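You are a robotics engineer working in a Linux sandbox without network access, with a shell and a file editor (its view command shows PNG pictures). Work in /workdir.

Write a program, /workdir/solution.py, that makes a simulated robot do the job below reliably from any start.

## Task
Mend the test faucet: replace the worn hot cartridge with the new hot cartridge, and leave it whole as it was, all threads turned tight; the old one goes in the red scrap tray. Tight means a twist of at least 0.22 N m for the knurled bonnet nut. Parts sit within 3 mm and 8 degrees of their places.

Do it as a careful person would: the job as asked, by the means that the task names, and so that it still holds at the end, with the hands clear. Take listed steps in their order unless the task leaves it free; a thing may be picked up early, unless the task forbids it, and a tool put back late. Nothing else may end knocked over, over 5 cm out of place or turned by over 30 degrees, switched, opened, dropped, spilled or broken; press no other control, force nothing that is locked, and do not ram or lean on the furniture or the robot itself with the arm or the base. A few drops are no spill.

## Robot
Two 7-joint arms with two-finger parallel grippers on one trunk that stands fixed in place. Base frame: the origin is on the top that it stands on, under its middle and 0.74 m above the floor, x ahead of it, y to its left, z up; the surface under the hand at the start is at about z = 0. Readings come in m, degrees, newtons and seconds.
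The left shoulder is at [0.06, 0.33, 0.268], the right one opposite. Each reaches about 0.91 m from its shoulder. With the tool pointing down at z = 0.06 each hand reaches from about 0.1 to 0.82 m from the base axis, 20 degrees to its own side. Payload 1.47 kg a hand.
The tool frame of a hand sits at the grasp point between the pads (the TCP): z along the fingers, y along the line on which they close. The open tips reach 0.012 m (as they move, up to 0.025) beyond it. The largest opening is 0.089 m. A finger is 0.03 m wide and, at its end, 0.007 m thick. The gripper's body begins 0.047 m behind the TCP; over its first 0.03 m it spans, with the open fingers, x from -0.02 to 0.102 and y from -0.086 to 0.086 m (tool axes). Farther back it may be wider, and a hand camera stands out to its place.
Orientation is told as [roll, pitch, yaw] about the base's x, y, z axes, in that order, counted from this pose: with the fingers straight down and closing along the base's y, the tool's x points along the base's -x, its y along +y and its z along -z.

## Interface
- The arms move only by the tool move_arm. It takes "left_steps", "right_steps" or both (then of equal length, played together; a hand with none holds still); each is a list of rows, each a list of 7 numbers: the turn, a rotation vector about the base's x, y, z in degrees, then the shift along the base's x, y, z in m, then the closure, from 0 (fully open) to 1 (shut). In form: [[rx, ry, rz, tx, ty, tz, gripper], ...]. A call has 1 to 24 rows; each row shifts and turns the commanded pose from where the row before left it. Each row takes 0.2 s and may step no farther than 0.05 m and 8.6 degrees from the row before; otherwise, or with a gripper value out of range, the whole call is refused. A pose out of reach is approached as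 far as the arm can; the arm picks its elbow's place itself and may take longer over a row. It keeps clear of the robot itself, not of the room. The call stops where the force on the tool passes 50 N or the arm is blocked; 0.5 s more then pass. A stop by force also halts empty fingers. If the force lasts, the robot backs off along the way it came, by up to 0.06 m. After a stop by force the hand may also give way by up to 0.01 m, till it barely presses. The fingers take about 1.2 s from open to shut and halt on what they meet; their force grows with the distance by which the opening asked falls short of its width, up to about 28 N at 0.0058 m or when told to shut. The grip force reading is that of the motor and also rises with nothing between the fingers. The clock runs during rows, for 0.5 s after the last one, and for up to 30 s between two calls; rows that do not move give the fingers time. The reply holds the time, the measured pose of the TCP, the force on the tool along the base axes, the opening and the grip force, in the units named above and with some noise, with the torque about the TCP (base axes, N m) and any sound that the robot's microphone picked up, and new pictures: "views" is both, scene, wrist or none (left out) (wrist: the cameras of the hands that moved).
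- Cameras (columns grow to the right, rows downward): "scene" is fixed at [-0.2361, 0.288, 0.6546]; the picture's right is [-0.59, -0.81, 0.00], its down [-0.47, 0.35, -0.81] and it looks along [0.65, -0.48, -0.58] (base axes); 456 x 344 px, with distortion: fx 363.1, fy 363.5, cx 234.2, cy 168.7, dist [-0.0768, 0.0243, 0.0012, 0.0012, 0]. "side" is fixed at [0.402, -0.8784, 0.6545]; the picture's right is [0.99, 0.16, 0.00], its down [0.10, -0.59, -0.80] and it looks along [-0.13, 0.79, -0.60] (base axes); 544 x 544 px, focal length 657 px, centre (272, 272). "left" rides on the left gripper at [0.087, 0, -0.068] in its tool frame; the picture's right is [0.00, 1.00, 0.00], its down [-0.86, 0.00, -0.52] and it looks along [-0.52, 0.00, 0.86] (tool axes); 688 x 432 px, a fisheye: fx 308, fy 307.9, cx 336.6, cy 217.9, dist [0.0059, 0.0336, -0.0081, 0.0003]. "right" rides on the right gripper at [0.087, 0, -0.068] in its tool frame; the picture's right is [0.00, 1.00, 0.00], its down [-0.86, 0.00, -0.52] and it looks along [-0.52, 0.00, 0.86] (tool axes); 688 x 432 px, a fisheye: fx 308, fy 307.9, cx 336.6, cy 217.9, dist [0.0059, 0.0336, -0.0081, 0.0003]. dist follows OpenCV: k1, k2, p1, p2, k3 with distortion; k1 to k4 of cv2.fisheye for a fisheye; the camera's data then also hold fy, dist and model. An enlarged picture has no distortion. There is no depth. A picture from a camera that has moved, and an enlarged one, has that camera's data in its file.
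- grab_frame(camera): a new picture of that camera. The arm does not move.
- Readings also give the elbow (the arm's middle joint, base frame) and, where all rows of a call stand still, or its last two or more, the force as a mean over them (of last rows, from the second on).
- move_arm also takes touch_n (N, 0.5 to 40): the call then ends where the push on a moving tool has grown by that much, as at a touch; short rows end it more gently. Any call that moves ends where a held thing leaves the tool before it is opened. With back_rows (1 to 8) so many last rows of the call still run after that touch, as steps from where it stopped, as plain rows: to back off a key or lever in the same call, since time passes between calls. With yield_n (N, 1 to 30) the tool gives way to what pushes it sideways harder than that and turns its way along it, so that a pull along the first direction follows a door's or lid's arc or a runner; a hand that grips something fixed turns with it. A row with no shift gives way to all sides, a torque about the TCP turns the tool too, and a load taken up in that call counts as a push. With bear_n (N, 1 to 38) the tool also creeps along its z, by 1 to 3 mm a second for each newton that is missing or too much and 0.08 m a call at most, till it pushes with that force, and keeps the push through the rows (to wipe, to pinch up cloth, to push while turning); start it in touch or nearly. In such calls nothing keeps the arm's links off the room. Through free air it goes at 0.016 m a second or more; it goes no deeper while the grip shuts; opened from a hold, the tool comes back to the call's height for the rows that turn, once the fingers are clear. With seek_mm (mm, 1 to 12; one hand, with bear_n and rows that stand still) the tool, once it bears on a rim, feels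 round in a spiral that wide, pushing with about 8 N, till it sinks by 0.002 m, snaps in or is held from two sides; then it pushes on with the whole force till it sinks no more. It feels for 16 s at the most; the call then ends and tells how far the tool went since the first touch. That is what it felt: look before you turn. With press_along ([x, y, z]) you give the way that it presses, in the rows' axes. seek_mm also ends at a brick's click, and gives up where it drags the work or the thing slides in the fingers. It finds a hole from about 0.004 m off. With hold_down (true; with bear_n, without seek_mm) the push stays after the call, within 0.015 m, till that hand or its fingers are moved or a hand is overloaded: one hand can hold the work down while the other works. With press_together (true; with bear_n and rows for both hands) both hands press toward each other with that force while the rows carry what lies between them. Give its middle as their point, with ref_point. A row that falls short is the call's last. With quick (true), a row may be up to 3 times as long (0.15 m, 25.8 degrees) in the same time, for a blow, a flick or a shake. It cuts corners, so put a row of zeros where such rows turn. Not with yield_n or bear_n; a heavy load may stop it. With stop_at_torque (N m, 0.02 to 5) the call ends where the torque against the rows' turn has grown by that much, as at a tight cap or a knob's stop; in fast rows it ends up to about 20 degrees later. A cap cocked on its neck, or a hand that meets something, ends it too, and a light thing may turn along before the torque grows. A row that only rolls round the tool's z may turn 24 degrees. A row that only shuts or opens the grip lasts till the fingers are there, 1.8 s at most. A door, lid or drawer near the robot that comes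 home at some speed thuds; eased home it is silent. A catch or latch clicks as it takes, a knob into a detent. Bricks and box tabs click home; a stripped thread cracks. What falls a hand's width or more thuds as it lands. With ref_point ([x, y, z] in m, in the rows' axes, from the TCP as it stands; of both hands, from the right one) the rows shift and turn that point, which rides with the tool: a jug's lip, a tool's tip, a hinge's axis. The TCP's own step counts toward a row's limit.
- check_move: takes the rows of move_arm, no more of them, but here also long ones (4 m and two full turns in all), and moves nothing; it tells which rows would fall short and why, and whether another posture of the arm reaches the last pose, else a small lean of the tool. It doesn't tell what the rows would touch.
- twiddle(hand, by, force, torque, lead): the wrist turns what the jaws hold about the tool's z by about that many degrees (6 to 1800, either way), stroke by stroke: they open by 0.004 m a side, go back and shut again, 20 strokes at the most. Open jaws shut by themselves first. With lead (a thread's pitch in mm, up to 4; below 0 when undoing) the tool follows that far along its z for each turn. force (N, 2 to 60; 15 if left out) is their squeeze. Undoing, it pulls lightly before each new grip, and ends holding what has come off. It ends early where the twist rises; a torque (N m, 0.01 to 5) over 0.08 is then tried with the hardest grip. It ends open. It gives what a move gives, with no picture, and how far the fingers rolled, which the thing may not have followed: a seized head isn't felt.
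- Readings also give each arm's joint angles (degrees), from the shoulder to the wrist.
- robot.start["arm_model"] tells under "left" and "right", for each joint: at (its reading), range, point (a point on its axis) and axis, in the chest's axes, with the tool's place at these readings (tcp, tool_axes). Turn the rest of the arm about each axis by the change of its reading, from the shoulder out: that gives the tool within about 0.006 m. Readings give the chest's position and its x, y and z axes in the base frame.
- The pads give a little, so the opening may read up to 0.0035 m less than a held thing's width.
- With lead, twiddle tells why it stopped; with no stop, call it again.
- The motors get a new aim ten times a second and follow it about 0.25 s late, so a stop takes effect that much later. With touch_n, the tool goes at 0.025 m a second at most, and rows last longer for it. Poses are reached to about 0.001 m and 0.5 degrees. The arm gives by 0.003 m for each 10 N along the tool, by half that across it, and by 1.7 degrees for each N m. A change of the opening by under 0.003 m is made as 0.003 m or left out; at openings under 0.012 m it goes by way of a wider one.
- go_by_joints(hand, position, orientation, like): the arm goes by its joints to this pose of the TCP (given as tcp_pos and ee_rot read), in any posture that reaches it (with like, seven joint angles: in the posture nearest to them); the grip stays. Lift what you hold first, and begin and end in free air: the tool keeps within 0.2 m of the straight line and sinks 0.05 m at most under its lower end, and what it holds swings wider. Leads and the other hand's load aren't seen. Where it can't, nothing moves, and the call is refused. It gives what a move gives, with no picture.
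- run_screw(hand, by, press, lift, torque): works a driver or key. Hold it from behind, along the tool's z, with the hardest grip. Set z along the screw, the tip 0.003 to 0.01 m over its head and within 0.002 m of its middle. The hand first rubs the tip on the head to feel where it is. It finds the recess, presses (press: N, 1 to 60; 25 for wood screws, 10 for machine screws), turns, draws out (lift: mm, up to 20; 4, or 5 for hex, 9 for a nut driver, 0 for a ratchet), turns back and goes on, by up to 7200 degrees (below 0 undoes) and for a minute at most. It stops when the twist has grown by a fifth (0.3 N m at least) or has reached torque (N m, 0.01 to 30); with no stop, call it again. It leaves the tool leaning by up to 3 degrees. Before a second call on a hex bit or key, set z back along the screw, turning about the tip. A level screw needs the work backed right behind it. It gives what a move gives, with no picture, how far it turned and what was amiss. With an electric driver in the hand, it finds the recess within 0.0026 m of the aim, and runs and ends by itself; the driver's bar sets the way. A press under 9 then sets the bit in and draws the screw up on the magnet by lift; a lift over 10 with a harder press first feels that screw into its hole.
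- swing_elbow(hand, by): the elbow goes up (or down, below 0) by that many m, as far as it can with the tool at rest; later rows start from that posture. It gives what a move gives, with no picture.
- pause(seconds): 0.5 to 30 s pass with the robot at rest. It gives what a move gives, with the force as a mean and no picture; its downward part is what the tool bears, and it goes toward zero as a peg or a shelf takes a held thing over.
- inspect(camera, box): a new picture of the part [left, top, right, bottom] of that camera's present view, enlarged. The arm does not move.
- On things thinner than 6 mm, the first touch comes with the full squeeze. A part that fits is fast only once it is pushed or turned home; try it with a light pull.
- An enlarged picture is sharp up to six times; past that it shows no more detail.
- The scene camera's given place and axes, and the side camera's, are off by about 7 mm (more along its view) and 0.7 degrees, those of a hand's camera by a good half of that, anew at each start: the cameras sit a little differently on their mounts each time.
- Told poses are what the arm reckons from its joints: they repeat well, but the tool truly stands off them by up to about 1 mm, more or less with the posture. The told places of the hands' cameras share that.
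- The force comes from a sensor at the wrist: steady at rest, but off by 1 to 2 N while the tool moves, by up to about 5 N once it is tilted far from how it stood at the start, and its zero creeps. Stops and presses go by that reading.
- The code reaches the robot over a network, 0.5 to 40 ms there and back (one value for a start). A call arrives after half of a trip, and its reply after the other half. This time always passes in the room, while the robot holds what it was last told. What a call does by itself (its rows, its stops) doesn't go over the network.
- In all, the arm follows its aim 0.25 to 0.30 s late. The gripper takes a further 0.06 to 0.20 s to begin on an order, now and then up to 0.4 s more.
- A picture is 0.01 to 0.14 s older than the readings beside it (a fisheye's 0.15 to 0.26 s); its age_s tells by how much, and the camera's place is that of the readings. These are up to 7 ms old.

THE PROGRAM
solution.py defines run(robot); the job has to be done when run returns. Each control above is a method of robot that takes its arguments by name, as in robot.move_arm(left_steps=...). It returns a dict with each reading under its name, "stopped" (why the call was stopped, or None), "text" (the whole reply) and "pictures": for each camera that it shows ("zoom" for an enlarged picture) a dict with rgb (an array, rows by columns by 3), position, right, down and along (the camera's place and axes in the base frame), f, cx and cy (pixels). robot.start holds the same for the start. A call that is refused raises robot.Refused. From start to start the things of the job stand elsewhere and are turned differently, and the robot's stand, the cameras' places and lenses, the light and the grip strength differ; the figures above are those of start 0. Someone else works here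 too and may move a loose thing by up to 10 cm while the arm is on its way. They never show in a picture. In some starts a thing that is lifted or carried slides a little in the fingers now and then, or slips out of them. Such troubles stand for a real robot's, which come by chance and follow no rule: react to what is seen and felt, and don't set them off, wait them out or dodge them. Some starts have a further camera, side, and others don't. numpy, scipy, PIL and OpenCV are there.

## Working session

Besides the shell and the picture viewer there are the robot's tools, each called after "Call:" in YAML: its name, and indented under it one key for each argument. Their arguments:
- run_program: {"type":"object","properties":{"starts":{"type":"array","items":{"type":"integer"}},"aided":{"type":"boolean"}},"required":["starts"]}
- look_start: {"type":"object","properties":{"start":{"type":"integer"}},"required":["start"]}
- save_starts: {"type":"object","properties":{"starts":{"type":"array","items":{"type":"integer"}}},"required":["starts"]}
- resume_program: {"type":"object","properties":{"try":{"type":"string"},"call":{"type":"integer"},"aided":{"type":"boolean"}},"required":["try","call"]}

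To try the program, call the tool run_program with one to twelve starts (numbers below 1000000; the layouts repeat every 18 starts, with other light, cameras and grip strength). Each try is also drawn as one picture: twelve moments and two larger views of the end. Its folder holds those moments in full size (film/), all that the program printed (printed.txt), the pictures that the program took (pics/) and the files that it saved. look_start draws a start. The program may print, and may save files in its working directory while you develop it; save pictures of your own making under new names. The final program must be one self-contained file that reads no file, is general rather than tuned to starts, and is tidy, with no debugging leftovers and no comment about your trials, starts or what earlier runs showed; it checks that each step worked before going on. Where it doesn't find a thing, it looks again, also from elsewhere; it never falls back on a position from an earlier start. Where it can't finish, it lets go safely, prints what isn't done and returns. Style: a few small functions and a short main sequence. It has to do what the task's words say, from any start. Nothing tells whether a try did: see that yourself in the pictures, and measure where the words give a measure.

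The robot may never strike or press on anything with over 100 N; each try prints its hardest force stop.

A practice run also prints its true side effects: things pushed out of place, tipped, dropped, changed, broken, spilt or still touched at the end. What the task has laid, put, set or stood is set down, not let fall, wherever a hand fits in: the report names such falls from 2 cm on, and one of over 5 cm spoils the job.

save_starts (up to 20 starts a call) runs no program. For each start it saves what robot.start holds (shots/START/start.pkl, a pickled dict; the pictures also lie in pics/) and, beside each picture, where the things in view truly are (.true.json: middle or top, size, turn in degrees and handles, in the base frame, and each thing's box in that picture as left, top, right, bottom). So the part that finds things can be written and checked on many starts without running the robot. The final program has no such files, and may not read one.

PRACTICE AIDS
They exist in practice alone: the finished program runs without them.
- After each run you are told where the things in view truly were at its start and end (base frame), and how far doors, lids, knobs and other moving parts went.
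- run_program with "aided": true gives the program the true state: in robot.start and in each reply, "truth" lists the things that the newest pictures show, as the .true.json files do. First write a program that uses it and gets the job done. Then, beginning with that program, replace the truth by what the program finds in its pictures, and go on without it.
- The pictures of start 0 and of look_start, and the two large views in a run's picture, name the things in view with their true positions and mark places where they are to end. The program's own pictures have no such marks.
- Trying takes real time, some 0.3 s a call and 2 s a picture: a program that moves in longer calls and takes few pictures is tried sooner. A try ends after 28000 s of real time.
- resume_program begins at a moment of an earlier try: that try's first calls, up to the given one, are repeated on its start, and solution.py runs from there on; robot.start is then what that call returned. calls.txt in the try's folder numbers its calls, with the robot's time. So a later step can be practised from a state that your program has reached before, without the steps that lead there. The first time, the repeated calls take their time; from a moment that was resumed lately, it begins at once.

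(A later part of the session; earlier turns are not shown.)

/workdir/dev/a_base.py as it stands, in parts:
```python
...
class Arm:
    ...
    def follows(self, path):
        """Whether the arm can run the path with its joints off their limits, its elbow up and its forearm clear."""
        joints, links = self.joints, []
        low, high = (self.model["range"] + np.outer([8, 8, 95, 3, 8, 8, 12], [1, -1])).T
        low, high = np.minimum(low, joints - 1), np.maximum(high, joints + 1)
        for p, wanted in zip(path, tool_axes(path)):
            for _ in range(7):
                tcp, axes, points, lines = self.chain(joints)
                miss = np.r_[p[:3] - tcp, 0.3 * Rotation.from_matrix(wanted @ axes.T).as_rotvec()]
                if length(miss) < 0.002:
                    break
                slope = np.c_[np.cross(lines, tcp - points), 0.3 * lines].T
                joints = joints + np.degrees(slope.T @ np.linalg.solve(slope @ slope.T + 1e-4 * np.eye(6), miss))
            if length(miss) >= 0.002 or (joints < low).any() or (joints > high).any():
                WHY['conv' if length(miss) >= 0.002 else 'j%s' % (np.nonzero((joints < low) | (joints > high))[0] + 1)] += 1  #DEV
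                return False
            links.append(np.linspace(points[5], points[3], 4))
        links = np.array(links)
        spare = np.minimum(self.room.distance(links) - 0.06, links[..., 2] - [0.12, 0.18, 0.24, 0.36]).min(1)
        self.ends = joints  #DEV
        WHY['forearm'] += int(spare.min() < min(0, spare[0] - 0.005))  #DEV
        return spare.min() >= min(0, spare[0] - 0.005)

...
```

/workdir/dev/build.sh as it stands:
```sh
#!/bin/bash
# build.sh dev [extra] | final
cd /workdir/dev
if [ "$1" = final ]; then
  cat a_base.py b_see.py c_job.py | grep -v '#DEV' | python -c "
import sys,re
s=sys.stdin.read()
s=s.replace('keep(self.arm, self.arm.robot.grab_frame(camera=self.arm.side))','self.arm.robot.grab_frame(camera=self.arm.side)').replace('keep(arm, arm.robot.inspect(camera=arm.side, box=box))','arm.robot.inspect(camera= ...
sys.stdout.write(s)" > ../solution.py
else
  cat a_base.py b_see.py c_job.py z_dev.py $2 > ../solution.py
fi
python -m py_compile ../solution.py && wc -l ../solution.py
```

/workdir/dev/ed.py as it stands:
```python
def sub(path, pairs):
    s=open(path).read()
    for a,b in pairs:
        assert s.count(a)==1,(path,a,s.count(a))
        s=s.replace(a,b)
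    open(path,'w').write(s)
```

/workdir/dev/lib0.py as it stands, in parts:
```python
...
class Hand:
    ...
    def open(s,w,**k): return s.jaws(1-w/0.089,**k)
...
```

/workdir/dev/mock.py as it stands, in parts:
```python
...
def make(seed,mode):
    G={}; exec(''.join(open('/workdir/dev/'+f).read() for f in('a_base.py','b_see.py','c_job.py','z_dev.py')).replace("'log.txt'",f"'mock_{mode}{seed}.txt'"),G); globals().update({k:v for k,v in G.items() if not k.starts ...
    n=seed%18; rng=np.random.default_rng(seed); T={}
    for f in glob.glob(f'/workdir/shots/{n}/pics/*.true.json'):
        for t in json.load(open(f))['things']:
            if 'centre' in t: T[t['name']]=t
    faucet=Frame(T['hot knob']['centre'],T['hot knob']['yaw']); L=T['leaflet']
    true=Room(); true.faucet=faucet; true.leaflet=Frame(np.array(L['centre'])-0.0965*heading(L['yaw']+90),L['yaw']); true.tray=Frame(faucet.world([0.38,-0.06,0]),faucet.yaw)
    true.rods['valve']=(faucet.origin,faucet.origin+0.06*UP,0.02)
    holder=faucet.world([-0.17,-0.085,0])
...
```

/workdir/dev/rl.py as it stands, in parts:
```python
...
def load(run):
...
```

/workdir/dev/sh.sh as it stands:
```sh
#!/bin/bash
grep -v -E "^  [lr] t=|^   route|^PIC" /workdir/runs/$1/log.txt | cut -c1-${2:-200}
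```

```bash
cd /tmp; grep -n -E "EVENT|TROUBLE|route|no way|STEP" mock_drop74.txt | sed -n '/EVENT/,$p' | head -24 | cut -c1-260; echo; grep -n -B6 -m1 "no way" mock_drop74.txt | cut -c1-200; echo ======; grep -n -E "EVENT|TROUBLE|route|no way|STEP" mock_drop50.txt | sed -n '/EVENT/,$p' | head -50 | cut -c1-230
```

```text
102:EVENT drop trim sleeve at [0.5  0.34] local [-0.12 -0.06] axis [-1.  -0.1  0. ]
105:TROUBLE trim sleeve the held thing left the tool
112:   route 4 top 0.16 plan 0.1s [0.435, 0.351, 0.13, -140.0, 0.0] cost 23 [8.0, -10.0, -11.0, 145.0, -3.0, 45.0, 39.0]
117:   route 9 top 0.13 plan 0.1s [0.435, 0.351, 0.13, -200.0, 0.0] cost 28 [13.0, -10.0, -16.0, 145.0, -4.0, 45.0, -20.0]
124:   route 26 top 0.33 plan 0.0s [0.453, 0.212, 0.33, -331.718, 0.0] cost 33 [38.0, -14.0, -19.0, 114.0, -5.0, 79.0, -131.0]
131:   route 13 top 0.33 plan 0.0s [0.453, 0.212, 0.33, -241.718, 0.0] cost 9 [29.0, -14.0, -11.0, 114.0, -3.0, 79.0, -43.0]
136:   route 13 top 0.33 plan 0.0s [0.453, 0.212, 0.33, -151.718, 0.0] cost 9 [20.0, -13.0, -3.0, 114.0, -1.0, 79.0, 46.0]
141:   route 10 top 0.33 plan 0.0s [0.453, 0.212, 0.33, -81.718, 0.0] cost 7 [13.0, -13.0, 3.0, 114.0, 1.0, 79.0, 114.0]
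146:   route 17 top 0.33 plan 0.1s [0.513, 0.392, 0.13, -80.0, 0.0] cost 22 [3.0, 5.0, -11.0, 128.0, 1.0, 47.0, 91.0]
151:   route 9 top 0.13 plan 0.1s [0.513, 0.392, 0.13, -140.0, 0.0] cost 28 [-0.0, 5.0, -8.0, 128.0, 1.0, 47.0, 31.0]
156:   route 4 top 0.13 plan 0.1s [0.499, 0.339, 0.13, -140.0, 0.0] cost 22 [4.0, 2.0, -5.0, 132.0, 0.0, 46.0, 39.0]
161:   route 9 top 0.13 plan 0.1s [0.499, 0.339, 0.13, -200.0, 0.0] cost 28 [3.0, 2.0, -4.0, 132.0, 0.0, 46.0, -21.0]
169:   route 8 top 0.13 plan 0.0s [0.486, 0.337, 0.035, -174.781, 30.0] cost 420 [-35.0, 20.0, 46.0, 156.0, 44.0, -28.0, -36.0]
183:   route 17 top 0.16 plan 0.3s [0.558, 0.377, 0.152, -240.0, 30.0] cost 80 [44.0, 17.0, -64.0, 124.0, 56.0, 57.0, -113.0]
196:   route 7 top 0.13 plan 0.1s [0.58, 0.339, 0.13, -240.0, 0.0] cost 22 [19.0, 17.0, -21.0, 114.0, 8.0, 51.0, -67.0]
201:   route 9 top 0.13 plan 0.1s [0.58, 0.339, 0.13, -180.0, 0.0] cost 28 [26.0, 18.0, -29.0, 113.0, 11.0, 51.0, -9.0]
211:   route 19 top 0.13 plan 0.0s [0.573, 0.351, 0.035, -60.0, -30.0] cost 337 [-6.0, 24.0, -4.0, 124.0, 58.0, 35.0, 62.0]
225:   route 25 top 0.10 plan 0.7s [0.533, 0.367, 0.141, -210.0, 50.0] cost 69 [-41.0, 18.0, 9.0, 139.0, -85.0, -41.0, 31.0]
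236:   route 11 top 0.13 plan 0.1s [0.58, 0.339, 0.13, -220.0, 0.0] cost 23 [8.0, 48.0, -18.0, 65.0, -166.0, -69.0, 130.0]
241:   route 9 top 0.16 plan 1.3s [0.571, 0.39, 0.161, -260.0, 20.0] cost 56 [-16.0, 45.0, -1.0, 66.0, -158.0, -73.0, 76.0]
247:STEP take off the bonnet nut
250:   no way {'ranked': 11, 'j[5]': 69, 'j[5 6]': 8, 'j[6]': 15, 'j[7]': 12, 'j[5 7]': 6} [   0.5714    0.3898    0.161  -260.       20.    ] [ -16.347    45.211    -1.1482   65.8712 -158.3427  -72.794    75.7051]
251:   route 16 top 0.23 plan 2.0s [0.501, 0.46, 0.231, -170.0, 0.0] cost 794 [1.0, 30.0, -28.0, 79.0, -166.0, -74.0, 163.0]
256:   no way {'ranked': 11, 'j[5]': 36, 'j[7]': 50, 'j[6]': 22, 'j[5 7]': 2} [   0.5014    0.4598    0.231  -170.        0.    ] [ -13.5727   28.4868   -4.4352   78.0479 -177.7414  -73.5282  171.9549]

244-  l t=155.1 [0.5714, 0.3898, 0.161, -259.9593, 20.0] F [0.0, 0.0, 0.0] T [0.0, 0.0, 0.0] w 0.06 j [-16, 45, -1, 66, -158, -73, 76] ['']
245-  l t=155.1 [0.5714, 0.3898, 0.161, -259.9593, 20.0] F [0.0, 0.0, 0.0] T [0.0, 0.0, 0.0] w 0.06 j [-16, 45, -1, 66, -158, -73, 76] ['']
246-FIT trim sleeve [0.5803 0.3393 0.0175]
247-STEP take off the bonnet nut
248-  l t=156.0 [0.5714, 0.3898, 0.161, -259.9593, 20.0] F [0.0, 0.0, 0.0] T [0.0, 0.0, 0.0] w 0.053 j [-16, 45, -1, 66, -158, -73, 76] ['']
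249-  l t=156.0 [0.5714, 0.3898, 0.161, -259.9593, 20.0] F [0.0, 0.0, 0.0] T [0.0, 0.0, 0.0] w 0.053 j [-16, 45, -1, 66, -158, -73, 76] ['']
250:   no way {'ranked': 11, 'j[5]': 69, 'j[5 6]': 8, 'j[6]': 15, 'j[7]': 12, 'j[5 7]': 6} [   0.5714    0.3898    0.161  -260.       20.    ] [ -16.347    45.211    -1.1482   65.8712 -158.3427  -72.7
======
334:EVENT drop trim sleeve at [ 0.24 -0.01] local [-0.05 -0.01] axis [ 1.  -0.1  0. ]
337:TROUBLE trim sleeve the held thing left the tool
344:   route 3 top 0.16 plan 0.1s [0.283, -0.042, 0.16, -40.0, 0.0] cost 22 [73.0, -16.0, -20.0, 144.0, -7.0, 51.0, -82.0]
349:   route 9 top 0.16 plan 0.1s [0.283, -0.042, 0.16, -100.0, 0.0] cost 28 [65.0, -15.0, -13.0, 144.0, -4.0, 51.0, -24.0]
356:   route 19 top 0.33 plan 0.0s [0.283, -0.042, 0.33, -12.751, 0.0] cost 9 [81.0, -25.0, -23.0, 122.0, -9.0, 81.0, -106.0]
361:   route 10 top 0.33 plan 0.0s [0.283, -0.042, 0.33, -82.751, 0.0] cost 7 [68.0, -23.0, -13.0, 122.0, -5.0, 80.0, -40.0]
366:   route 13 top 0.33 plan 0.0s [0.283, -0.042, 0.33, -172.751, 0.0] cost 9 [53.0, -22.0, -1.0, 122.0, -0.0, 80.0, 45.0]
371:   route 10 top 0.33 plan 0.0s [0.283, -0.042, 0.33, -242.751, 0.0] cost 7 [42.0, -23.0, 9.0, 122.0, 3.0, 80.0, 112.0]
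376:   route 17 top 0.33 plan 0.1s [0.103, 0.018, 0.13, -180.0, 0.0] cost 46 [62.0, -16.0, 21.0, 150.0, 8.0, 45.0, 77.0]
381:   route 8 top 0.13 plan 0.1s [0.132, 0.042, 0.123, -140.0, -20.0] cost 46 [63.0, 4.0, 11.0, 129.0, 11.0, 64.0, 27.0]
386:   route 8 top 0.16 plan 0.1s [0.238, -0.01, 0.16, -140.0, 0.0] cost 22 [56.0, -15.0, 5.0, 144.0, 2.0, 51.0, 20.0]
391:   route 9 top 0.16 plan 0.1s [0.238, -0.01, 0.16, -200.0, 0.0] cost 28 [49.0, -15.0, 12.0, 144.0, 4.0, 51.0, 78.0]
399:   no way {'ranked': 0} [   0.2379   -0.0103    0.16   -200.        0.    ] [ 48.8123 -15.1063  11.8156 144.2807   4.0054  50.4883  77.687 ]
400:   route 10 top 0.30 plan 0.0s [0.283, -0.042, 0.3, -200.0, 0.0] cost 0 [46.0, -22.0, 5.0, 127.0, 2.0, 75.0, 70.0]
403:   no way {'ranked': 0} [   0.283   -0.042    0.3   -200.       0.   ] [ 45.9753 -22.5755   5.2102 127.2244   2.0974  75.1907  70.2693]
404:TROUBLE trim sleeve the arm has no clear way there
409:   route 10 top 0.31 plan 0.1s [0.238, -0.01, 0.16, -200.0, 0.0] cost 22 [49.0, -15.0, 12.0, 144.0, 4.0, 51.0, 78.0]
414:   route 9 top 0.16 plan 0.1s [0.238, -0.01, 0.16, -140.0, 0.0] cost 28 [56.0, -15.0, 5.0, 144.0, 2.0, 51.0, 20.0]
422:   no way {'ranked': 0} [   0.2379   -0.0103    0.16   -140.        0.    ] [ 56.1147 -14.7819   4.6455 144.2361   1.6489  50.4768  19.5764]
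423:   route 10 top 0.30 plan 0.0s [0.283, -0.042, 0.3, -140.0, 0.0] cost 0 [53.0, -22.0, -1.0, 127.0, -0.0, 75.0, 13.0]
426:   no way {'ranked': 0} [   0.283   -0.042    0.3   -140.       0.   ] [ 53.3366 -22.4059  -0.9723 127.1626  -0.2842  75.2276  12.5244]
427:TROUBLE trim sleeve the arm has no clear way there
432:   route 10 top 0.31 plan 0.1s [0.238, -0.01, 0.16, -140.0, 0.0] cost 22 [56.0, -15.0, 5.0, 144.0, 2.0, 51.0, 20.0]
437:   route 9 top 0.16 plan 0.1s [0.238, -0.01, 0.16, -200.0, 0.0] cost 28 [49.0, -15.0, 12.0, 144.0, 4.0, 51.0, 78.0]
445:   route 24 top 0.20 plan 0.4s [0.225, -0.004, 0.061, -60.0, -30.0] cost 120 [63.0, 13.0, 12.0, 131.0, -27.0, 61.0, -26.0]
456:   route 6 top 0.13 plan 0.1s [0.195, -0.035, 0.13, -60.0, 0.0] cost 22 [60.0, -20.0, 5.0, 154.0, 3.0, 46.0, -57.0]
461:   route 9 top 0.13 plan 0.1s [0.195, -0.035, 0.13, 0.0, 0.0] cost 28 [69.0, -20.0, -4.0, 154.0, -2.0, 46.0, -113.0]
469:   route 3 top 0.13 plan 0.0s [0.199, -0.04, 0.037, -7.928, 0.0] cost 544 [68.0, -4.0, -4.0, 159.0, -1.0, 24.0, -107.0]
483:   route 27 top 0.24 plan 0.2s [0.379, -0.31, 0.162, -60.0, 0.0] cost 90 [39.0, -30.0, -34.0, 152.0, -20.0, 55.0, -100.0]
498:   route 3 top 0.13 plan 0.1s [0.375, -0.304, 0.13, -60.0, 0.0] cost 22 [5.0, -22.0, -0.0, 156.0, -0.0, 46.0, -115.0]
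503:   route 9 top 0.13 plan 0.1s [0.375, -0.304, 0.13, -120.0, 0.0] cost 28 [-5.0, -22.0, 10.0, 156.0, 5.0, 46.0, -59.0]
511:   route 19 top 0.13 plan 0.0s [0.382, -0.316, 0.035, -240.0, -30.0] cost 319 [-23.0, 10.0, 13.0, 143.0, 26.0, 51.0, 29.0]
525:   route 19 top 0.10 plan 0.6s [0.526, -0.246, 0.141, -150.0, 50.0] cost 111 [25.0, 13.0, -38.0, 151.0, -59.0, -44.0, 27.0]
538:   route 11 top 0.13 plan 0.1s [0.573, -0.219, 0.13, -140.0, 0.0] cost 23 [21.0, 49.0, -18.0, 63.0, -165.0, -70.0, 144.0]
543:   route 9 top 0.16 plan 1.0s [0.564, -0.269, 0.161, -100.0, 20.0] cost 54 [-4.0, 38.0, -1.0, 77.0, -157.0, -64.0, 86.0]
551:   route 10 top 0.16 plan 1.0s [0.573, -0.219, 0.033, -135.206, 0.0] cost 53 [20.0, 55.0, -16.0, 68.0, -165.0, -59.0, 138.0]
565:   no way {'ranked': 19, 'j[5]': 35, 'j[7]': 32, 'j[6]': 123} [   0.5729   -0.2188    0.108  -135.2064    0.    ] [  20.3058   49.9059  -16.8432   64.7886 -166.0683  -67.1915  139.0492]
566:   route 7 top 0.18 plan 0.7s [0.573, -0.149, 0.178, -135.206, 0.0] cost 997 [25.0, 55.0, -18.0, 44.0, -166.0, -82.0, 148.0]
569:   no way {'ranked': 19, 'j[5]': 21, 'j[7]': 16, 'j[6]': 152, 'j[5 7]': 1} [   0.5729   -0.1488    0.178  -135.2064    0.    ] [  25.078    55.6098  -17.564    42.9477 -165.4468  -82.9756  148.3937]
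570:   route 1 top 0.18 plan 1.1s [0.573, -0.149, 0.178, -135.206, 0.0] cost 997 [25.0, 56.0, -18.0, 43.0, -165.0, -83.0, 148.0]
571:   no way {'ranked': 19, 'j[5]': 21, 'j[7]': 16, 'j[6]': 152, 'j[5 7]': 1} [   0.5729   -0.1488    0.178  -135.2064    0.    ] [  25.078    55.6098  -17.564    42.9477 -165.4468  -82.9756  148.3937]
572:   route 1 top 0.18 plan 1.1s [0.573, -0.149, 0.178, -135.206, 0.0] cost 997 [25.0, 56.0, -18.0, 43.0, -165.0, -83.0, 148.0]
573:   no way {'ranked': 19, 'j[5]': 21, 'j[7]': 16, 'j[6]': 152, 'j[5 7]': 1} [   0.5729   -0.1488    0.178  -135.2064    0.    ] [  25.078    55.6098  -17.564    42.9477 -165.4468  -82.9756  148.3937]
574:   route 1 top 0.18 plan 1.1s [0.573, -0.149, 0.178, -135.206, 0.0] cost 997 [25.0, 56.0, -18.0, 43.0, -165.0, -83.0, 148.0]
575:TROUBLE trim sleeve the arm has no clear way there
580:   no way {'ranked': 19, 'j[5]': 21, 'j[7]': 16, 'j[6]': 152, 'j[5 7]': 1} [   0.5729   -0.1488    0.188  -135.2064    0.    ] [  24.7696   56.0488  -17.647    40.4699 -165.3635  -84.9487  148.6479]
581:   route 1 top 0.19 plan 1.1s [0.573, -0.149, 0.188, -135.206, 0.0] cost 986 [25.0, 56.0, -18.0, 40.0, -165.0, -85.0, 149.0]
582:   no way {'ranked': 19, 'j[5]': 21, 'j[7]': 16, 'j[6]': 152, 'j[5 7]': 1} [   0.5729   -0.1488    0.188  -135.2064    0.    ] [  24.7696   56.0488  -17.647    40.4699 -165.3635  -84.9487  148.6479]
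583:   route 1 top 0.19 plan 1.1s [0.573, -0.149, 0.188, -135.206, 0.0] cost 986 [25.0, 56.0, -18.0, 40.0, -165.0, -85.0, 149.0]
584:   no way {'ranked': 19, 'j[5]': 21, 'j[7]': 16, 'j[6]': 152, 'j[5 7]': 1} [   0.5729   -0.1488    0.188  -135.2064    0.    ] [  24.7696   56.0488  -17.647    40.4699 -165.3635  -84.9487  148.6479]
```

```bash
cd /workdir/dev; python -c "
import pickle
s=pickle.load(open('/workdir/shots/0/start.pkl','rb')); print(s['arm_model']['left']['range'],s['arm_model']['right']['range'])"
python - <<'E'
from ed import sub
sub('a_base.py',[("""        low, high = (self.model["range"] + np.outer([8, 8, 95, 3, 8, 8, 12], [1, -1])).T
""","""        low, high = (self.model["range"] + np.outer([8, 8, 95, 3, 85, 8, 12], [1, -1])).T
""")])
E
export OMP_NUM_THREADS=1 OPENBLAS_NUM_THREADS=1
(timeout 500 python mock.py drop 10 13 19 28 2>&1 | cut -c1-330 >/tmp/a.txt) & timeout 500 python mock.py drop 50 72 74 103 2>&1 | cut -c1-330; wait; cat /tmp/a.txt
```

```text
[[-175.0, 175.0], [-116.0, 118.0], [-175.0, 175.0], [-3.0, 181.0], [-175.0, 175.0], [-95.0, 178.0], [-175.0, 175.0]] [[-175.0, 175.0], [-116.0, 118.0], [-175.0, 175.0], [-3.0, 181.0], [-175.0, 175.0], [-95.0, 178.0], [-175.0, 175.0]]
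50 OK  clock 400 cpu 6 carry 4.9 top 0.24 j3 58 j4 171 j7 162 noway 4 | drop trim sleeve at [ 0.24 -0.01] local [-0.05 -0.01] axis [ 1.  -0.1  0. ] push trim@[ 0.37 -0.3 ]L trim@[ 0.57 -0.22] | SWW 
72 OK  clock 354 cpu 4 carry 4.0 top 0.24 j3 81 j4 171 j7 166 noway 0 | drop knob at [0.28 0.11] local [-0.11  0.11] axis [-0.4  0.9  0. ] knob@[0.24 0.11] | S 
74 OK  clock 328 cpu 6 carry 3.5 top 0.24 j3 70 j4 166 j7 161 noway 0 | drop trim sleeve at [0.5  0.34] local [-0.12 -0.06] axis [-1.  -0.1  0. ] trim@[0.58 0.34]L trim@[0.58 0.34] bonn@[0.42 0.38] worn@[ 0.14 -0.01] | S 
103 OK  clock 381 cpu 7 carry 4.6 top 0.24 j3 68 j4 169 j7 168 noway 2 | drop new cartridge at [ 0.24 -0.15] local [ 0.04 -0.1 ] axis [0.8 0.6 0. ] new @[0.17 0.16]L new @[0.17 0.16] | SW 
10 OK  clock 504 cpu 11 carry 5.6 top 0.24 j3 79 j4 177 j7 157 noway 8 | drop trim sleeve at [ 0.22 -0.1 ] local [ 0.05 -0.08] axis [ 0.9 -0.4  0. ] push push trim@[ 0.54 -0.18]L trim@[ 0.54 -0.18] | SWWWW 
13 OK  clock 373 cpu 6 carry 4.3 top 0.24 j3 51 j4 169 j7 168 noway 2 | drop knob at [ 0.19 -0.06] local [-0.05 -0.08] axis [ 0.8 -0.5  0. ] knob@[0.25 0.11]L knob@[0.25 0.11] | SW 
19 OK  clock 432 cpu 8 carry 5.9 top 0.24 j3 50 j4 162 j7 158 noway 6 | drop new cartridge at [0.27 0.  ] local [0.01 0.08] axis [-0.9  0.4  0. ] push new @[ 0.56 -0.3 ]L new @[ 0.56 -0.3 ] | SWWW 
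28 OK  clock 384 cpu 7 carry 4.9 top 0.24 j3 44 j4 170 j7 157 noway 0 | drop new cartridge at [ 0.33 -0.33] local [ 0.29 -0.17] axis [ 0.4 -0.9  0. ] new @[ 0.54 -0.18] | S 
```

```bash
cd /workdir/dev; ./build.sh dev
```

```text
1198 ../solution.py
```

Call:
run_program:
  starts: [4,5,7,8,10,14,16,17,22,25,28,41]
  aided: true

```text
start 4: the program ran to its end; ended at 673 s after 534 calls; force stops 0; side effects: none; picture: runs/019_start4/film.png
truly, at the start (base frame, m): hot cartridge middle [0.158, -0.249, 0.028], turned -60.0 degrees; trim sleeve middle [0.212, 0.028, 0.048], turned -45.0 degrees; trim sleeve middle [0.354, -0.113, 0.048], turned -45.0 degrees; hot knob middle [0.212, 0.028, 0.092], turned -45.0 degrees; cold knob middle [0.354, -0.113, 0.092], turned -45.0 degrees; red scrap tray top [0.439, -0.283, 0.004], turned -45.0 degrees; leaflet middle [0.516, -0.023, 0.133], turned -43.0 degrees; red scrap tray middle [0.439, -0.283, 0.011], turned -45.0 degrees
truly, at the end (base frame, m): hot cartridge middle [0.158, -0.249, 0.028], turned -60.0 degrees; trim sleeve middle [0.177, 0.178, 0.018], turned -90.0 degrees; trim sleeve middle [0.354, -0.113, 0.048], turned -45.0 degrees; knurled bonnet nut middle [0.119, 0.106, 0.009], turned -38.0 degrees; hot knob middle [0.135, -0.064, 0.016], turned -90.0 degrees; cold knob middle [0.354, -0.113, 0.092], turned -45.0 degrees; worn hot cartridge middle [0.281, 0.052, 0.01], turned -134.0 degrees; red scrap tray top [0.439, -0.283, 0.004], turned -45.0 degrees; leaflet middle [0.516, -0.023, 0.133], turned -43.0 degrees
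With the worn cartridge: stopped in row 8 (right hand): the held thing left the tool; the commanded pose is now the measured one.
With the worn cartridge: the arm has no clear way there.
With the worn cartridge: the arm has no clear way there.
With the worn cartridge: the arm has no clear way there.
With the worn cartridge: the arm has no clear way there.
With the worn cartridge: the arm has no clear way there.
With the worn cartridge: the arm has no clear way there.
With the worn cartridge: the arm has no clear way there.
With the worn cartridge: the arm has no clear way there.
With the worn cartridge: the arm has no clear way there.
With the worn cartridge: the arm has no clear way there.
With the worn cartridge: the arm has no clear way there.
With the worn cartridge: the arm has no clear way there.
With the worn cartridge: the arm has no clear way there.
With the worn cartridge: the arm has no clear way there.
With the worn cartridge: the arm has no clear way there.
With the worn cartridge: the arm has no clear way there.
With the worn cartridge: the arm has no clear way there.
With the worn cartridge: the arm has no clear way there.
With the worn cartridge: the arm has no clear way there.
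With the worn cartridge: the arm has no clear way there.
Stopped, as the worn cartridge would not go to its place. Not done: scrap the worn cartridge, fit the new cartridge, fit the bonnet nut, fit the trim sleeve, fit the knob.

start 5: the program ran to its end; ended at 497 s after 345 calls; force stops 0; side effects: none; picture: runs/019_start5/film.png
truly, at the start (base frame, m): hot cartridge middle [0.031, -0.184, 0.028], turned 68.0 degrees; trim sleeve middle [0.27, -0.13, 0.048], turned -90.0 degrees; trim sleeve middle [0.27, -0.33, 0.048], turned -90.0 degrees; hot knob middle [0.27, -0.13, 0.092], turned -90.0 degrees; cold knob middle [0.27, -0.33, 0.092], turned -90.0 degrees; red scrap tray top [0.21, -0.51, 0.004], turned -90.0 degrees; leaflet middle [0.5, -0.362, 0.133], turned -94.0 degrees
truly, at the end (base frame, m): hot cartridge middle [0.27, -0.13, 0.062], turned 90.0 degrees; trim sleeve middle [0.27, -0.13, 0.048], turned -88.0 degrees; trim sleeve middle [0.27, -0.33, 0.048], turned -90.0 degrees; hot knob middle [0.27, -0.13, 0.092], turned -90.0 degrees; cold knob middle [0.27, -0.33, 0.092], turned -90.0 degrees; worn hot cartridge middle [0.212, -0.511, 0.032], turned 180.0 degrees; red scrap tray top [0.21, -0.51, 0.004], turned -90.0 degrees; leaflet middle [0.5, -0.362, 0.133], turned -94.0 degrees
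With the trim sleeve: stopped in row 9 (right hand): the held thing left the tool; the commanded pose is now the measured one.
The faucet is mended.

start 7: the program ran to its end; ended at 547 s after 396 calls; force stops 0; side effects: none; picture: runs/019_start7/film.png
truly, at the start (base frame, m): hot cartridge middle [0.088, -0.22, 0.028], turned 66.0 degrees; trim sleeve middle [0.27, -0.13, 0.048], turned -90.0 degrees; trim sleeve middle [0.27, -0.33, 0.048], turned -90.0 degrees; hot knob middle [0.27, -0.13, 0.092], turned -90.0 degrees; cold knob middle [0.27, -0.33, 0.092], turned -90.0 degrees; red scrap tray top [0.21, -0.51, 0.004], turned -90.0 degrees; leaflet middle [0.472, -0.332, 0.133], turned -95.0 degrees; red scrap tray middle [0.21, -0.51, 0.011], turned -90.0 degrees
truly, at the end (base frame, m): hot cartridge middle [0.27, -0.13, 0.062], turned 90.0 degrees; trim sleeve middle [0.27, -0.131, 0.048], turned -90.0 degrees; trim sleeve middle [0.27, -0.33, 0.048], turned -90.0 degrees; hot knob middle [0.27, -0.13, 0.092], turned -90.0 degrees; cold knob middle [0.27, -0.33, 0.092], turned -90.0 degrees; worn hot cartridge middle [0.209, -0.511, 0.032], turned 131.0 degrees; red scrap tray top [0.21, -0.51, 0.004], turned -90.0 degrees; leaflet middle [0.472, -0.332, 0.133], turned -95.0 degrees
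With the bonnet nut: the fingers did not close on it.
The faucet is mended.

start 8: the program ran to its end; ended at 514 s after 344 calls; force stops 0; side effects: none; picture: runs/019_start8/film.png
truly, at the start (base frame, m): hot cartridge middle [0.096, -0.204, 0.028], turned 9.0 degrees; trim sleeve middle [0.177, -0.007, 0.048], turned -45.0 degrees; trim sleeve middle [0.318, -0.148, 0.048], turned -45.0 degrees; hot knob middle [0.177, -0.007, 0.092], turned -45.0 degrees; cold knob middle [0.318, -0.148, 0.092], turned -45.0 degrees; red scrap tray top [0.403, -0.318, 0.004], turned -45.0 degrees; leaflet middle [0.493, 0.03, 0.133], turned -41.0 degrees; red scrap tray middle [0.403, -0.318, 0.011], turned -45.0 degrees
truly, at the end (base frame, m): hot cartridge middle [0.176, -0.007, 0.062], turned 134.0 degrees; trim sleeve middle [0.176, -0.007, 0.048], turned -45.0 degrees; trim sleeve middle [0.318, -0.148, 0.048], turned -45.0 degrees; hot knob middle [0.177, -0.007, 0.092], turned -45.0 degrees; cold knob middle [0.318, -0.148, 0.092], turned -45.0 degrees; worn hot cartridge middle [0.402, -0.316, 0.032], turned -60.0 degrees; red scrap tray top [0.403, -0.318, 0.004], turned -45.0 degrees; leaflet middle [0.493, 0.03, 0.133], turned -41.0 degrees
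The faucet is mended.

start 10: the program ran to its end; ended at 493 s after 328 calls; force stops 0; side effects: none; picture: runs/019_start10/film.png
truly, at the start (base frame, m): hot cartridge middle [0.156, -0.254, 0.028], turned -19.0 degrees; trim sleeve middle [0.247, -0.007, 0.048], turned -45.0 degrees; trim sleeve middle [0.389, -0.148, 0.048], turned -45.0 degrees; hot knob middle [0.247, -0.007, 0.092], turned -45.0 degrees; cold knob middle [0.389, -0.148, 0.092], turned -45.0 degrees; red scrap tray top [0.474, -0.318, 0.004], turned -45.0 degrees; leaflet middle [0.493, 0.06, 0.133], turned -36.0 degrees
truly, at the end (base frame, m): hot cartridge middle [0.247, -0.008, 0.062], turned 135.0 degrees; trim sleeve middle [0.247, -0.008, 0.048], turned -45.0 degrees; trim sleeve middle [0.389, -0.148, 0.048], turned -45.0 degrees; hot knob middle [0.247, -0.008, 0.091], turned -47.0 degrees; cold knob middle [0.389, -0.148, 0.092], turned -45.0 degrees; worn hot cartridge middle [0.473, -0.318, 0.032], turned -89.0 degrees; red scrap tray top [0.474, -0.318, 0.004], turned -45.0 degrees; leaflet middle [0.493, 0.06, 0.133], turned -36.0 degrees
The faucet is mended.

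start 14: the program ran to its end; ended at 442 s after 317 calls; force stops 0; side effects: none; picture: runs/019_start14/film.png
truly, at the start (base frame, m): hot cartridge middle [0.109, 0.105, 0.028], turned -9.0 degrees; trim sleeve middle [0.283, -0.042, 0.048], turned -45.0 degrees; trim sleeve middle [0.424, -0.184, 0.048], turned -45.0 degrees; hot knob middle [0.283, -0.042, 0.092], turned -45.0 degrees; cold knob middle [0.424, -0.184, 0.092], turned -45.0 degrees; red scrap tray top [0.509, -0.353, 0.004], turned -45.0 degrees; leaflet middle [0.469, 0.048, 0.133], turned -32.0 degrees; red scrap tray middle [0.509, -0.353, 0.011], turned -45.0 degrees
truly, at the end (base frame, m): hot cartridge middle [0.283, -0.043, 0.062], turned -45.0 degrees; trim sleeve middle [0.282, -0.042, 0.048], turned -45.0 degrees; trim sleeve middle [0.424, -0.184, 0.048], turned -45.0 degrees; hot knob middle [0.283, -0.042, 0.092], turned -45.0 degrees; cold knob middle [0.424, -0.184, 0.092], turned -45.0 degrees; worn hot cartridge middle [0.512, -0.354, 0.032], turned -90.0 degrees; red scrap tray top [0.509, -0.353, 0.004], turned -45.0 degrees; leaflet middle [0.469, 0.048, 0.133], turned -32.0 degrees; faucet grease tin middle [0.184, 0.495, 0.02], turned -45.0 degrees
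The faucet is mended.

start 16: the program ran to its end; ended at 480 s after 339 calls; force stops 0; side effects: none; picture: runs/019_start16/film.png
truly, at the start (base frame, m): hot cartridge middle [0.288, 0.195, 0.028], turned -102.0 degrees; trim sleeve middle [0.453, 0.212, 0.048], turned -135.0 degrees; trim sleeve middle [0.311, 0.071, 0.048], turned -135.0 degrees; hot knob middle [0.453, 0.212, 0.092], turned -135.0 degrees; cold knob middle [0.311, 0.071, 0.092], turned -135.0 degrees; red scrap tray top [0.141, -0.014, 0.004], turned -135.0 degrees; leaflet middle [0.624, 0.024, 0.133], turned -139.0 degrees
truly, at the end (base frame, m): hot cartridge middle [0.453, 0.212, 0.062], turned 47.0 degrees; trim sleeve middle [0.451, 0.213, 0.048], turned -134.0 degrees; trim sleeve middle [0.311, 0.071, 0.048], turned -135.0 degrees; hot knob middle [0.453, 0.212, 0.092], turned -135.0 degrees; cold knob middle [0.311, 0.071, 0.092], turned -135.0 degrees; worn hot cartridge middle [0.142, -0.013, 0.032], turned -162.0 degrees; red scrap tray top [0.141, -0.014, 0.004], turned -135.0 degrees; leaflet middle [0.624, 0.024, 0.133], turned -139.0 degrees
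The faucet is mended.

start 17: the program ran to its end; ended at 437 s after 302 calls; force stops 0; side effects: none; picture: runs/019_start17/film.png
truly, at the start (base frame, m): hot cartridge middle [0.567, 0.265, 0.028], turned -26.0 degrees; trim sleeve middle [0.453, 0.212, 0.048], turned -135.0 degrees; trim sleeve middle [0.311, 0.071, 0.048], turned -135.0 degrees; hot knob middle [0.453, 0.212, 0.092], turned -135.0 degrees; cold knob middle [0.311, 0.071, 0.092], turned -135.0 degrees; red scrap tray top [0.141, -0.014, 0.004], turned -135.0 degrees; leaflet middle [0.598, 0.035, 0.133], turned -139.0 degrees; red scrap tray middle [0.141, -0.014, 0.011], turned -135.0 degrees
truly, at the end (base frame, m): hot cartridge middle [0.452, 0.213, 0.062], turned 45.0 degrees; trim sleeve middle [0.453, 0.212, 0.048], turned -134.0 degrees; trim sleeve middle [0.311, 0.071, 0.048], turned -135.0 degrees; hot knob middle [0.453, 0.212, 0.092], turned -135.0 degrees; cold knob middle [0.311, 0.071, 0.092], turned -135.0 degrees; worn hot cartridge middle [0.14, -0.015, 0.032], turned -150.0 degrees; red scrap tray top [0.141, -0.014, 0.004], turned -135.0 degrees; leaflet middle [0.598, 0.035, 0.133], turned -139.0 degrees
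The faucet is mended.

start 22: the program ran to its end; ended at 534 s after 383 calls; force stops 0; side effects: none; picture: runs/019_start22/film.png
truly, at the start (base frame, m): hot cartridge middle [0.158, -0.249, 0.028], turned -60.0 degrees; trim sleeve middle [0.212, 0.028, 0.048], turned -45.0 degrees; trim sleeve middle [0.354, -0.113, 0.048], turned -45.0 degrees; hot knob middle [0.212, 0.028, 0.092], turned -45.0 degrees; cold knob middle [0.354, -0.113, 0.092], turned -45.0 degrees; red scrap tray top [0.439, -0.283, 0.004], turned -45.0 degrees; red scrap tray middle [0.439, -0.283, 0.011], turned -45.0 degrees; leaflet middle [0.516, -0.023, 0.133], turned -43.0 degrees
truly, at the end (base frame, m): hot cartridge middle [0.213, 0.028, 0.062], turned 135.0 degrees; trim sleeve middle [0.212, 0.029, 0.048], turned -45.0 degrees; trim sleeve middle [0.354, -0.113, 0.048], turned -45.0 degrees; hot knob middle [0.212, 0.028, 0.092], turned -45.0 degrees; cold knob middle [0.354, -0.113, 0.092], turned -45.0 degrees; worn hot cartridge middle [0.438, -0.281, 0.032], turned -57.0 degrees; red scrap tray top [0.439, -0.283, 0.004], turned -45.0 degrees; leaflet middle [0.516, -0.023, 0.133], turned -43.0 degrees
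The faucet is mended.

start 25: the program ran to its end; ended at 486 s after 328 calls; force stops 0; side effects: none; picture: runs/019_start25/film.png
truly, at the start (base frame, m): hot cartridge middle [0.088, -0.22, 0.028], turned 66.0 degrees; trim sleeve middle [0.27, -0.13, 0.048], turned -90.0 degrees; trim sleeve middle [0.27, -0.33, 0.048], turned -90.0 degrees; hot knob middle [0.27, -0.13, 0.092], turned -90.0 degrees; cold knob middle [0.27, -0.33, 0.092], turned -90.0 degrees; red scrap tray top [0.21, -0.51, 0.004], turned -90.0 degrees; leaflet middle [0.472, -0.332, 0.133], turned -95.0 degrees; red scrap tray middle [0.21, -0.51, 0.011], turned -90.0 degrees
truly, at the end (base frame, m): hot cartridge middle [0.269, -0.131, 0.062], turned 90.0 degrees; trim sleeve middle [0.27, -0.129, 0.048], turned -89.0 degrees; trim sleeve middle [0.27, -0.33, 0.048], turned -90.0 degrees; hot knob middle [0.269, -0.13, 0.091], turned -90.0 degrees; cold knob middle [0.27, -0.33, 0.092], turned -90.0 degrees; worn hot cartridge middle [0.211, -0.509, 0.032], turned -120.0 degrees; red scrap tray top [0.21, -0.51, 0.004], turned -90.0 degrees; leaflet middle [0.472, -0.332, 0.133], turned -95.0 degrees
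The faucet is mended.

start 28: the program ran to its end; ended at 481 s after 326 calls; force stops 0; side effects: none; picture: runs/019_start28/film.png
truly, at the start (base frame, m): hot cartridge middle [0.156, -0.254, 0.028], turned -19.0 degrees; trim sleeve middle [0.247, -0.007, 0.048], turned -45.0 degrees; trim sleeve middle [0.389, -0.148, 0.048], turned -45.0 degrees; hot knob middle [0.247, -0.007, 0.092], turned -45.0 degrees; cold knob middle [0.389, -0.148, 0.092], turned -45.0 degrees; red scrap tray top [0.474, -0.318, 0.004], turned -45.0 degrees; leaflet middle [0.493, 0.06, 0.133], turned -36.0 degrees; red scrap tray middle [0.474, -0.318, 0.011], turned -45.0 degrees
truly, at the end (base frame, m): hot cartridge middle [0.247, -0.007, 0.062], turned 135.0 degrees; trim sleeve middle [0.248, -0.007, 0.048], turned -44.0 degrees; trim sleeve middle [0.389, -0.148, 0.048], turned -45.0 degrees; hot knob middle [0.247, -0.007, 0.092], turned -45.0 degrees; cold knob middle [0.389, -0.148, 0.092], turned -45.0 degrees; worn hot cartridge middle [0.473, -0.318, 0.032], turned -91.0 degrees; red scrap tray top [0.474, -0.318, 0.004], turned -45.0 degrees; leaflet middle [0.493, 0.06, 0.133], turned -36.0 degrees; faucet grease tin middle [0.148, 0.53, 0.02], turned -45.0 degrees
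The faucet is mended.

start 41: the program ran to its end; ended at 480 s after 339 calls; force stops 0; side effects: none; picture: runs/019_start41/film.png
truly, at the start (base frame, m): hot cartridge middle [0.031, -0.184, 0.028], turned 68.0 degrees; trim sleeve middle [0.27, -0.13, 0.048], turned -90.0 degrees; trim sleeve middle [0.27, -0.33, 0.048], turned -90.0 degrees; hot knob middle [0.27, -0.13, 0.092], turned -90.0 degrees; cold knob middle [0.27, -0.33, 0.092], turned -90.0 degrees; red scrap tray top [0.21, -0.51, 0.004], turned -90.0 degrees; leaflet middle [0.5, -0.362, 0.133], turned -94.0 degrees; red scrap tray middle [0.21, -0.51, 0.011], turned -90.0 degrees
truly, at the end (base frame, m): hot cartridge middle [0.27, -0.131, 0.062], turned 90.0 degrees; trim sleeve middle [0.27, -0.13, 0.048], turned -89.0 degrees; trim sleeve middle [0.27, -0.33, 0.048], turned -90.0 degrees; hot knob middle [0.27, -0.13, 0.092], turned -90.0 degrees; cold knob middle [0.27, -0.33, 0.092], turned -90.0 degrees; worn hot cartridge middle [0.212, -0.509, 0.032], turned -120.0 degrees; red scrap tray top [0.21, -0.51, 0.004], turned -90.0 degrees; leaflet middle [0.5, -0.362, 0.133], turned -94.0 degrees
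The faucet is mended.
```

```bash
cd /workdir; dev/sh.sh 019_start4 220 | sed -n '/STEP scrap/,$p' | head -40; grep "no way" runs/019_start4/log.txt | head -12 | cut -c1-200; grep -E "^room" runs/019_start4/log.txt
```

```text
STEP scrap the worn cartridge
FIT worn cartridge score 0.42 [ 1.   0.9 63.2] axis [0. 0. 1.] mark was -45 err [-0.1 -1.3  1.2] yaw -45.0 tilt 0
TROUBLE worn cartridge stopped in row 8 (right hand): the held thing left the tool; the commanded pose is now the measured one
FIT worn cartridge score 0.20 [102.1  14.9  58. ] axis [0. 0. 1.] mark was -49 err [ 37.1 -55.   18. ] yaw -105.0 tilt 90
changed [([-0.036, 0.02, 0.03], 0.81), ([0.034, 0.03, 0.03], 0.76), ([-0.018, -0.098, 0.0], 0.35), ([-0.166, 0.096, 0.0], 0.32), ([0.048, 0.056, 0.0], 0.29), ([0.074, 0.034, 0.03], 0.26), ([-0.064, 0.02, 0.0], 0.25), ([0
shaped [([-0.158, -0.078, 0.0], 0.18), ([0.092, 0.066, 0.0], 0.17), ([0.132, 0.068, 0.0], 0.17), ([0.174, 0.07, 0.0], 0.16)]
FIT worn cartridge score 0.14 [85.2 23.  54.1] axis [0.05 0.14 0.99] mark was -49 err [ 31.  -37.4  14.1] yaw -105.0 tilt 90
FIT worn cartridge score 0.51 [37.1 26.6 40.1] axis [-0.96  0.27 -0.  ] mark was -49 err [-0.4 -0.8  0.1] yaw -105.0 tilt 90
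   no way {'ranked': 0} [   0.2568    0.0248    0.16   -200.        0.    ] [ 41.   -7.3  19.8 136.3   3.1  50.9  78.6]
   no way {'ranked': 0} [   0.2116    0.0278    0.3    -200.        0.    ] [ 44.7 -18.5  19.3 122.7   6.1  75.2  81.5]
TROUBLE worn cartridge the arm has no clear way there
FIT worn cartridge score 0.48 [37.1 26.7 40.3] axis [-0.96  0.27 -0.01] mark was -106 err [-0.3 -0.7  0.3] yaw -105.0 tilt 90
   no way {'ranked': 0} [   0.2566    0.0202    0.16   -140.        0.    ] [ 45.   -8.1  15.6 137.3   2.5  50.6  18.9]
   no way {'ranked': 0} [   0.2116    0.0278    0.3    -140.        0.    ] [ 49.  -18.3  15.8 123.    4.8  74.8  22.8]
TROUBLE worn cartridge the arm has no clear way there
FIT worn cartridge score 0.47 [37.  26.9 40.1] axis [-0.96  0.26 -0.  ] mark was -107 err [-0.2 -0.5  0.1] yaw -105.0 tilt 90
   no way {'ranked': 0} [  0.2567   0.0203   0.16   -60.       0.    ] [ 51.7  -8.    8.9 137.6   1.6  50.1 -60.5]
   no way {'ranked': 0} [  0.2116   0.0278   0.3    -60.       0.    ] [ 56.2 -18.2   9.5 123.4   3.   74.4 -55.5]
TROUBLE worn cartridge the arm has no clear way there
FIT worn cartridge score 0.48 [37.1 26.9 40.3] axis [-0.96  0.26 -0.01] mark was -106 err [-0.2 -0.6  0.3] yaw -105.0 tilt 90
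   no way {'ranked': 0} [   0.2568    0.0205    0.16   -120.        0.    ] [ 48.   -7.9  12.6 137.4   1.9  50.3  -0.7]
   no way {'ranked': 0} [   0.2116    0.0278    0.3    -120.        0.    ] [ 52.2 -18.2  13.  123.2   3.9  74.6   3.6]
TROUBLE worn cartridge the arm has no clear way there
FIT worn cartridge score 0.50 [37.3 26.7 40.5] axis [-0.96  0.27 -0.02] mark was -106 err [-0.2 -0.8  0.5] yaw -105.0 tilt 90
   no way {'ranked': 0} [   0.2568    0.0204    0.16   -180.        0.    ] [ 43.8  -7.9  16.6 137.3   2.9  50.6  58.5]
   no way {'ranked': 0} [   0.2116    0.0278    0.3    -180.        0.    ] [ 47.5 -18.3  17.  122.9   5.3  75.   62.2]
TROUBLE worn cartridge the arm has no clear way there
FIT worn cartridge score 0.51 [36.9 26.8 40.2] axis [-0.96  0.27 -0.01] mark was -108 err [-0.3 -0.5  0.2] yaw -105.0 tilt 90
   no way {'ranked': 0} [   0.2568    0.0202    0.16   -120.        0.    ] [ 47.5  -8.   13.  137.5   2.1  50.3  -0.8]
   no way {'ranked': 0} [   0.2116    0.0278    0.3    -120.        0.    ] [ 52.7 -18.1  12.6 123.1   3.8  74.6   3.8]
TROUBLE worn cartridge the arm has no clear way there
FIT worn cartridge score 0.47 [36.8 27.  40. ] axis [-0.96  0.27 -0.  ] mark was -107 err [-0.3 -0.3  0. ] yaw -105.0 tilt 90
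   no way {'ranked': 0} [  0.2567   0.0205   0.16   -60.       0.    ] [ 52.6  -7.9   8.1 137.6   1.4  49.9 -60.2]
   no way {'ranked': 0} [  0.2116   0.0278   0.3    -60.       0.    ] [ 57.  -18.    8.8 123.4   2.7  74.2 -55.2]
TROUBLE worn cartridge the arm has no clear way there
FIT worn cartridge score 0.44 [36.9 27.  40.2] axis [-0.96  0.26  0.01] mark was -105 err [-0.2 -0.4  0.2] yaw -105.0 tilt 90
   no way {'ranked': 0} [   0.2567    0.0207    0.16   -120.        0.    ] [ 48.7  -7.8  11.9 137.4   1.8  50.2  -0.5]
   no way {'ranked': 0} [   0.2116    0.0278    0.3    -120.        0.    ] [ 52.8 -18.1  12.6 123.3   3.7  74.5   3.9]
TROUBLE worn cartridge the arm has no clear way there
FIT worn cartridge score 0.47 [37.1 26.8 40.1] axis [-0.96  0.27 -0.  ] mark was -105 err [-0.2 -0.6  0.1] yaw -105.0 tilt 90
   no way {'ranked': 0} [   0.2568    0.0248    0.16   -200.        0.    ] [ 41.   -7.3  19.8 136.3   3.1  50.9  78.6]
   no way {'ranked': 0} [   0.2116    0.0278    0.3    -200.        0.    ] [ 44.7 -18.5  19.3 122.7   6.1  75.2  81.5]
   no way {'ranked': 0} [   0.2566    0.0202    0.16   -140.        0.    ] [ 45.   -8.1  15.6 137.3   2.5  50.6  18.9]
   no way {'ranked': 0} [   0.2116    0.0278    0.3    -140.        0.    ] [ 49.  -18.3  15.8 123.    4.8  74.8  22.8]
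   no way {'ranked': 0} [  0.2567   0.0203   0.16   -60.       0.    ] [ 51.7  -8.    8.9 137.6   1.6  50.1 -60.5]
   no way {'ranked': 0} [  0.2116   0.0278   0.3    -60.       0.    ] [ 56.2 -18.2   9.5 123.4   3.   74.4 -55.5]
   no way {'ranked': 0} [   0.2568    0.0205    0.16   -120.        0.    ] [ 48.   -7.9  12.6 137.4   1.9  50.3  -0.7]
   no way {'ranked': 0} [   0.2116    0.0278    0.3    -120.        0.    ] [ 52.2 -18.2  13.  123.2   3.9  74.6   3.6]
   no way {'ranked': 0} [   0.2568    0.0204    0.16   -180.        0.    ] [ 43.8  -7.9  16.6 137.3   2.9  50.6  58.5]
   no way {'ranked': 0} [   0.2116    0.0278    0.3    -180.        0.    ] [ 47.5 -18.3  17.  122.9   5.3  75.   62.2]
   no way {'ranked': 0} [   0.2568    0.0202    0.16   -120.        0.    ] [ 47.5  -8.   13.  137.5   2.1  50.3  -0.8]
   no way {'ranked': 0} [   0.2116    0.0278    0.3    -120.        0.    ] [ 52.7 -18.1  12.6 123.1   3.8  74.6   3.8]
room [0.2116 0.0278 0.    ] -45.13581854959261 leaflet [0.252 0.084 0.   ] tray [ 0.3683 -0.0584  0.    ] bare 1115
```

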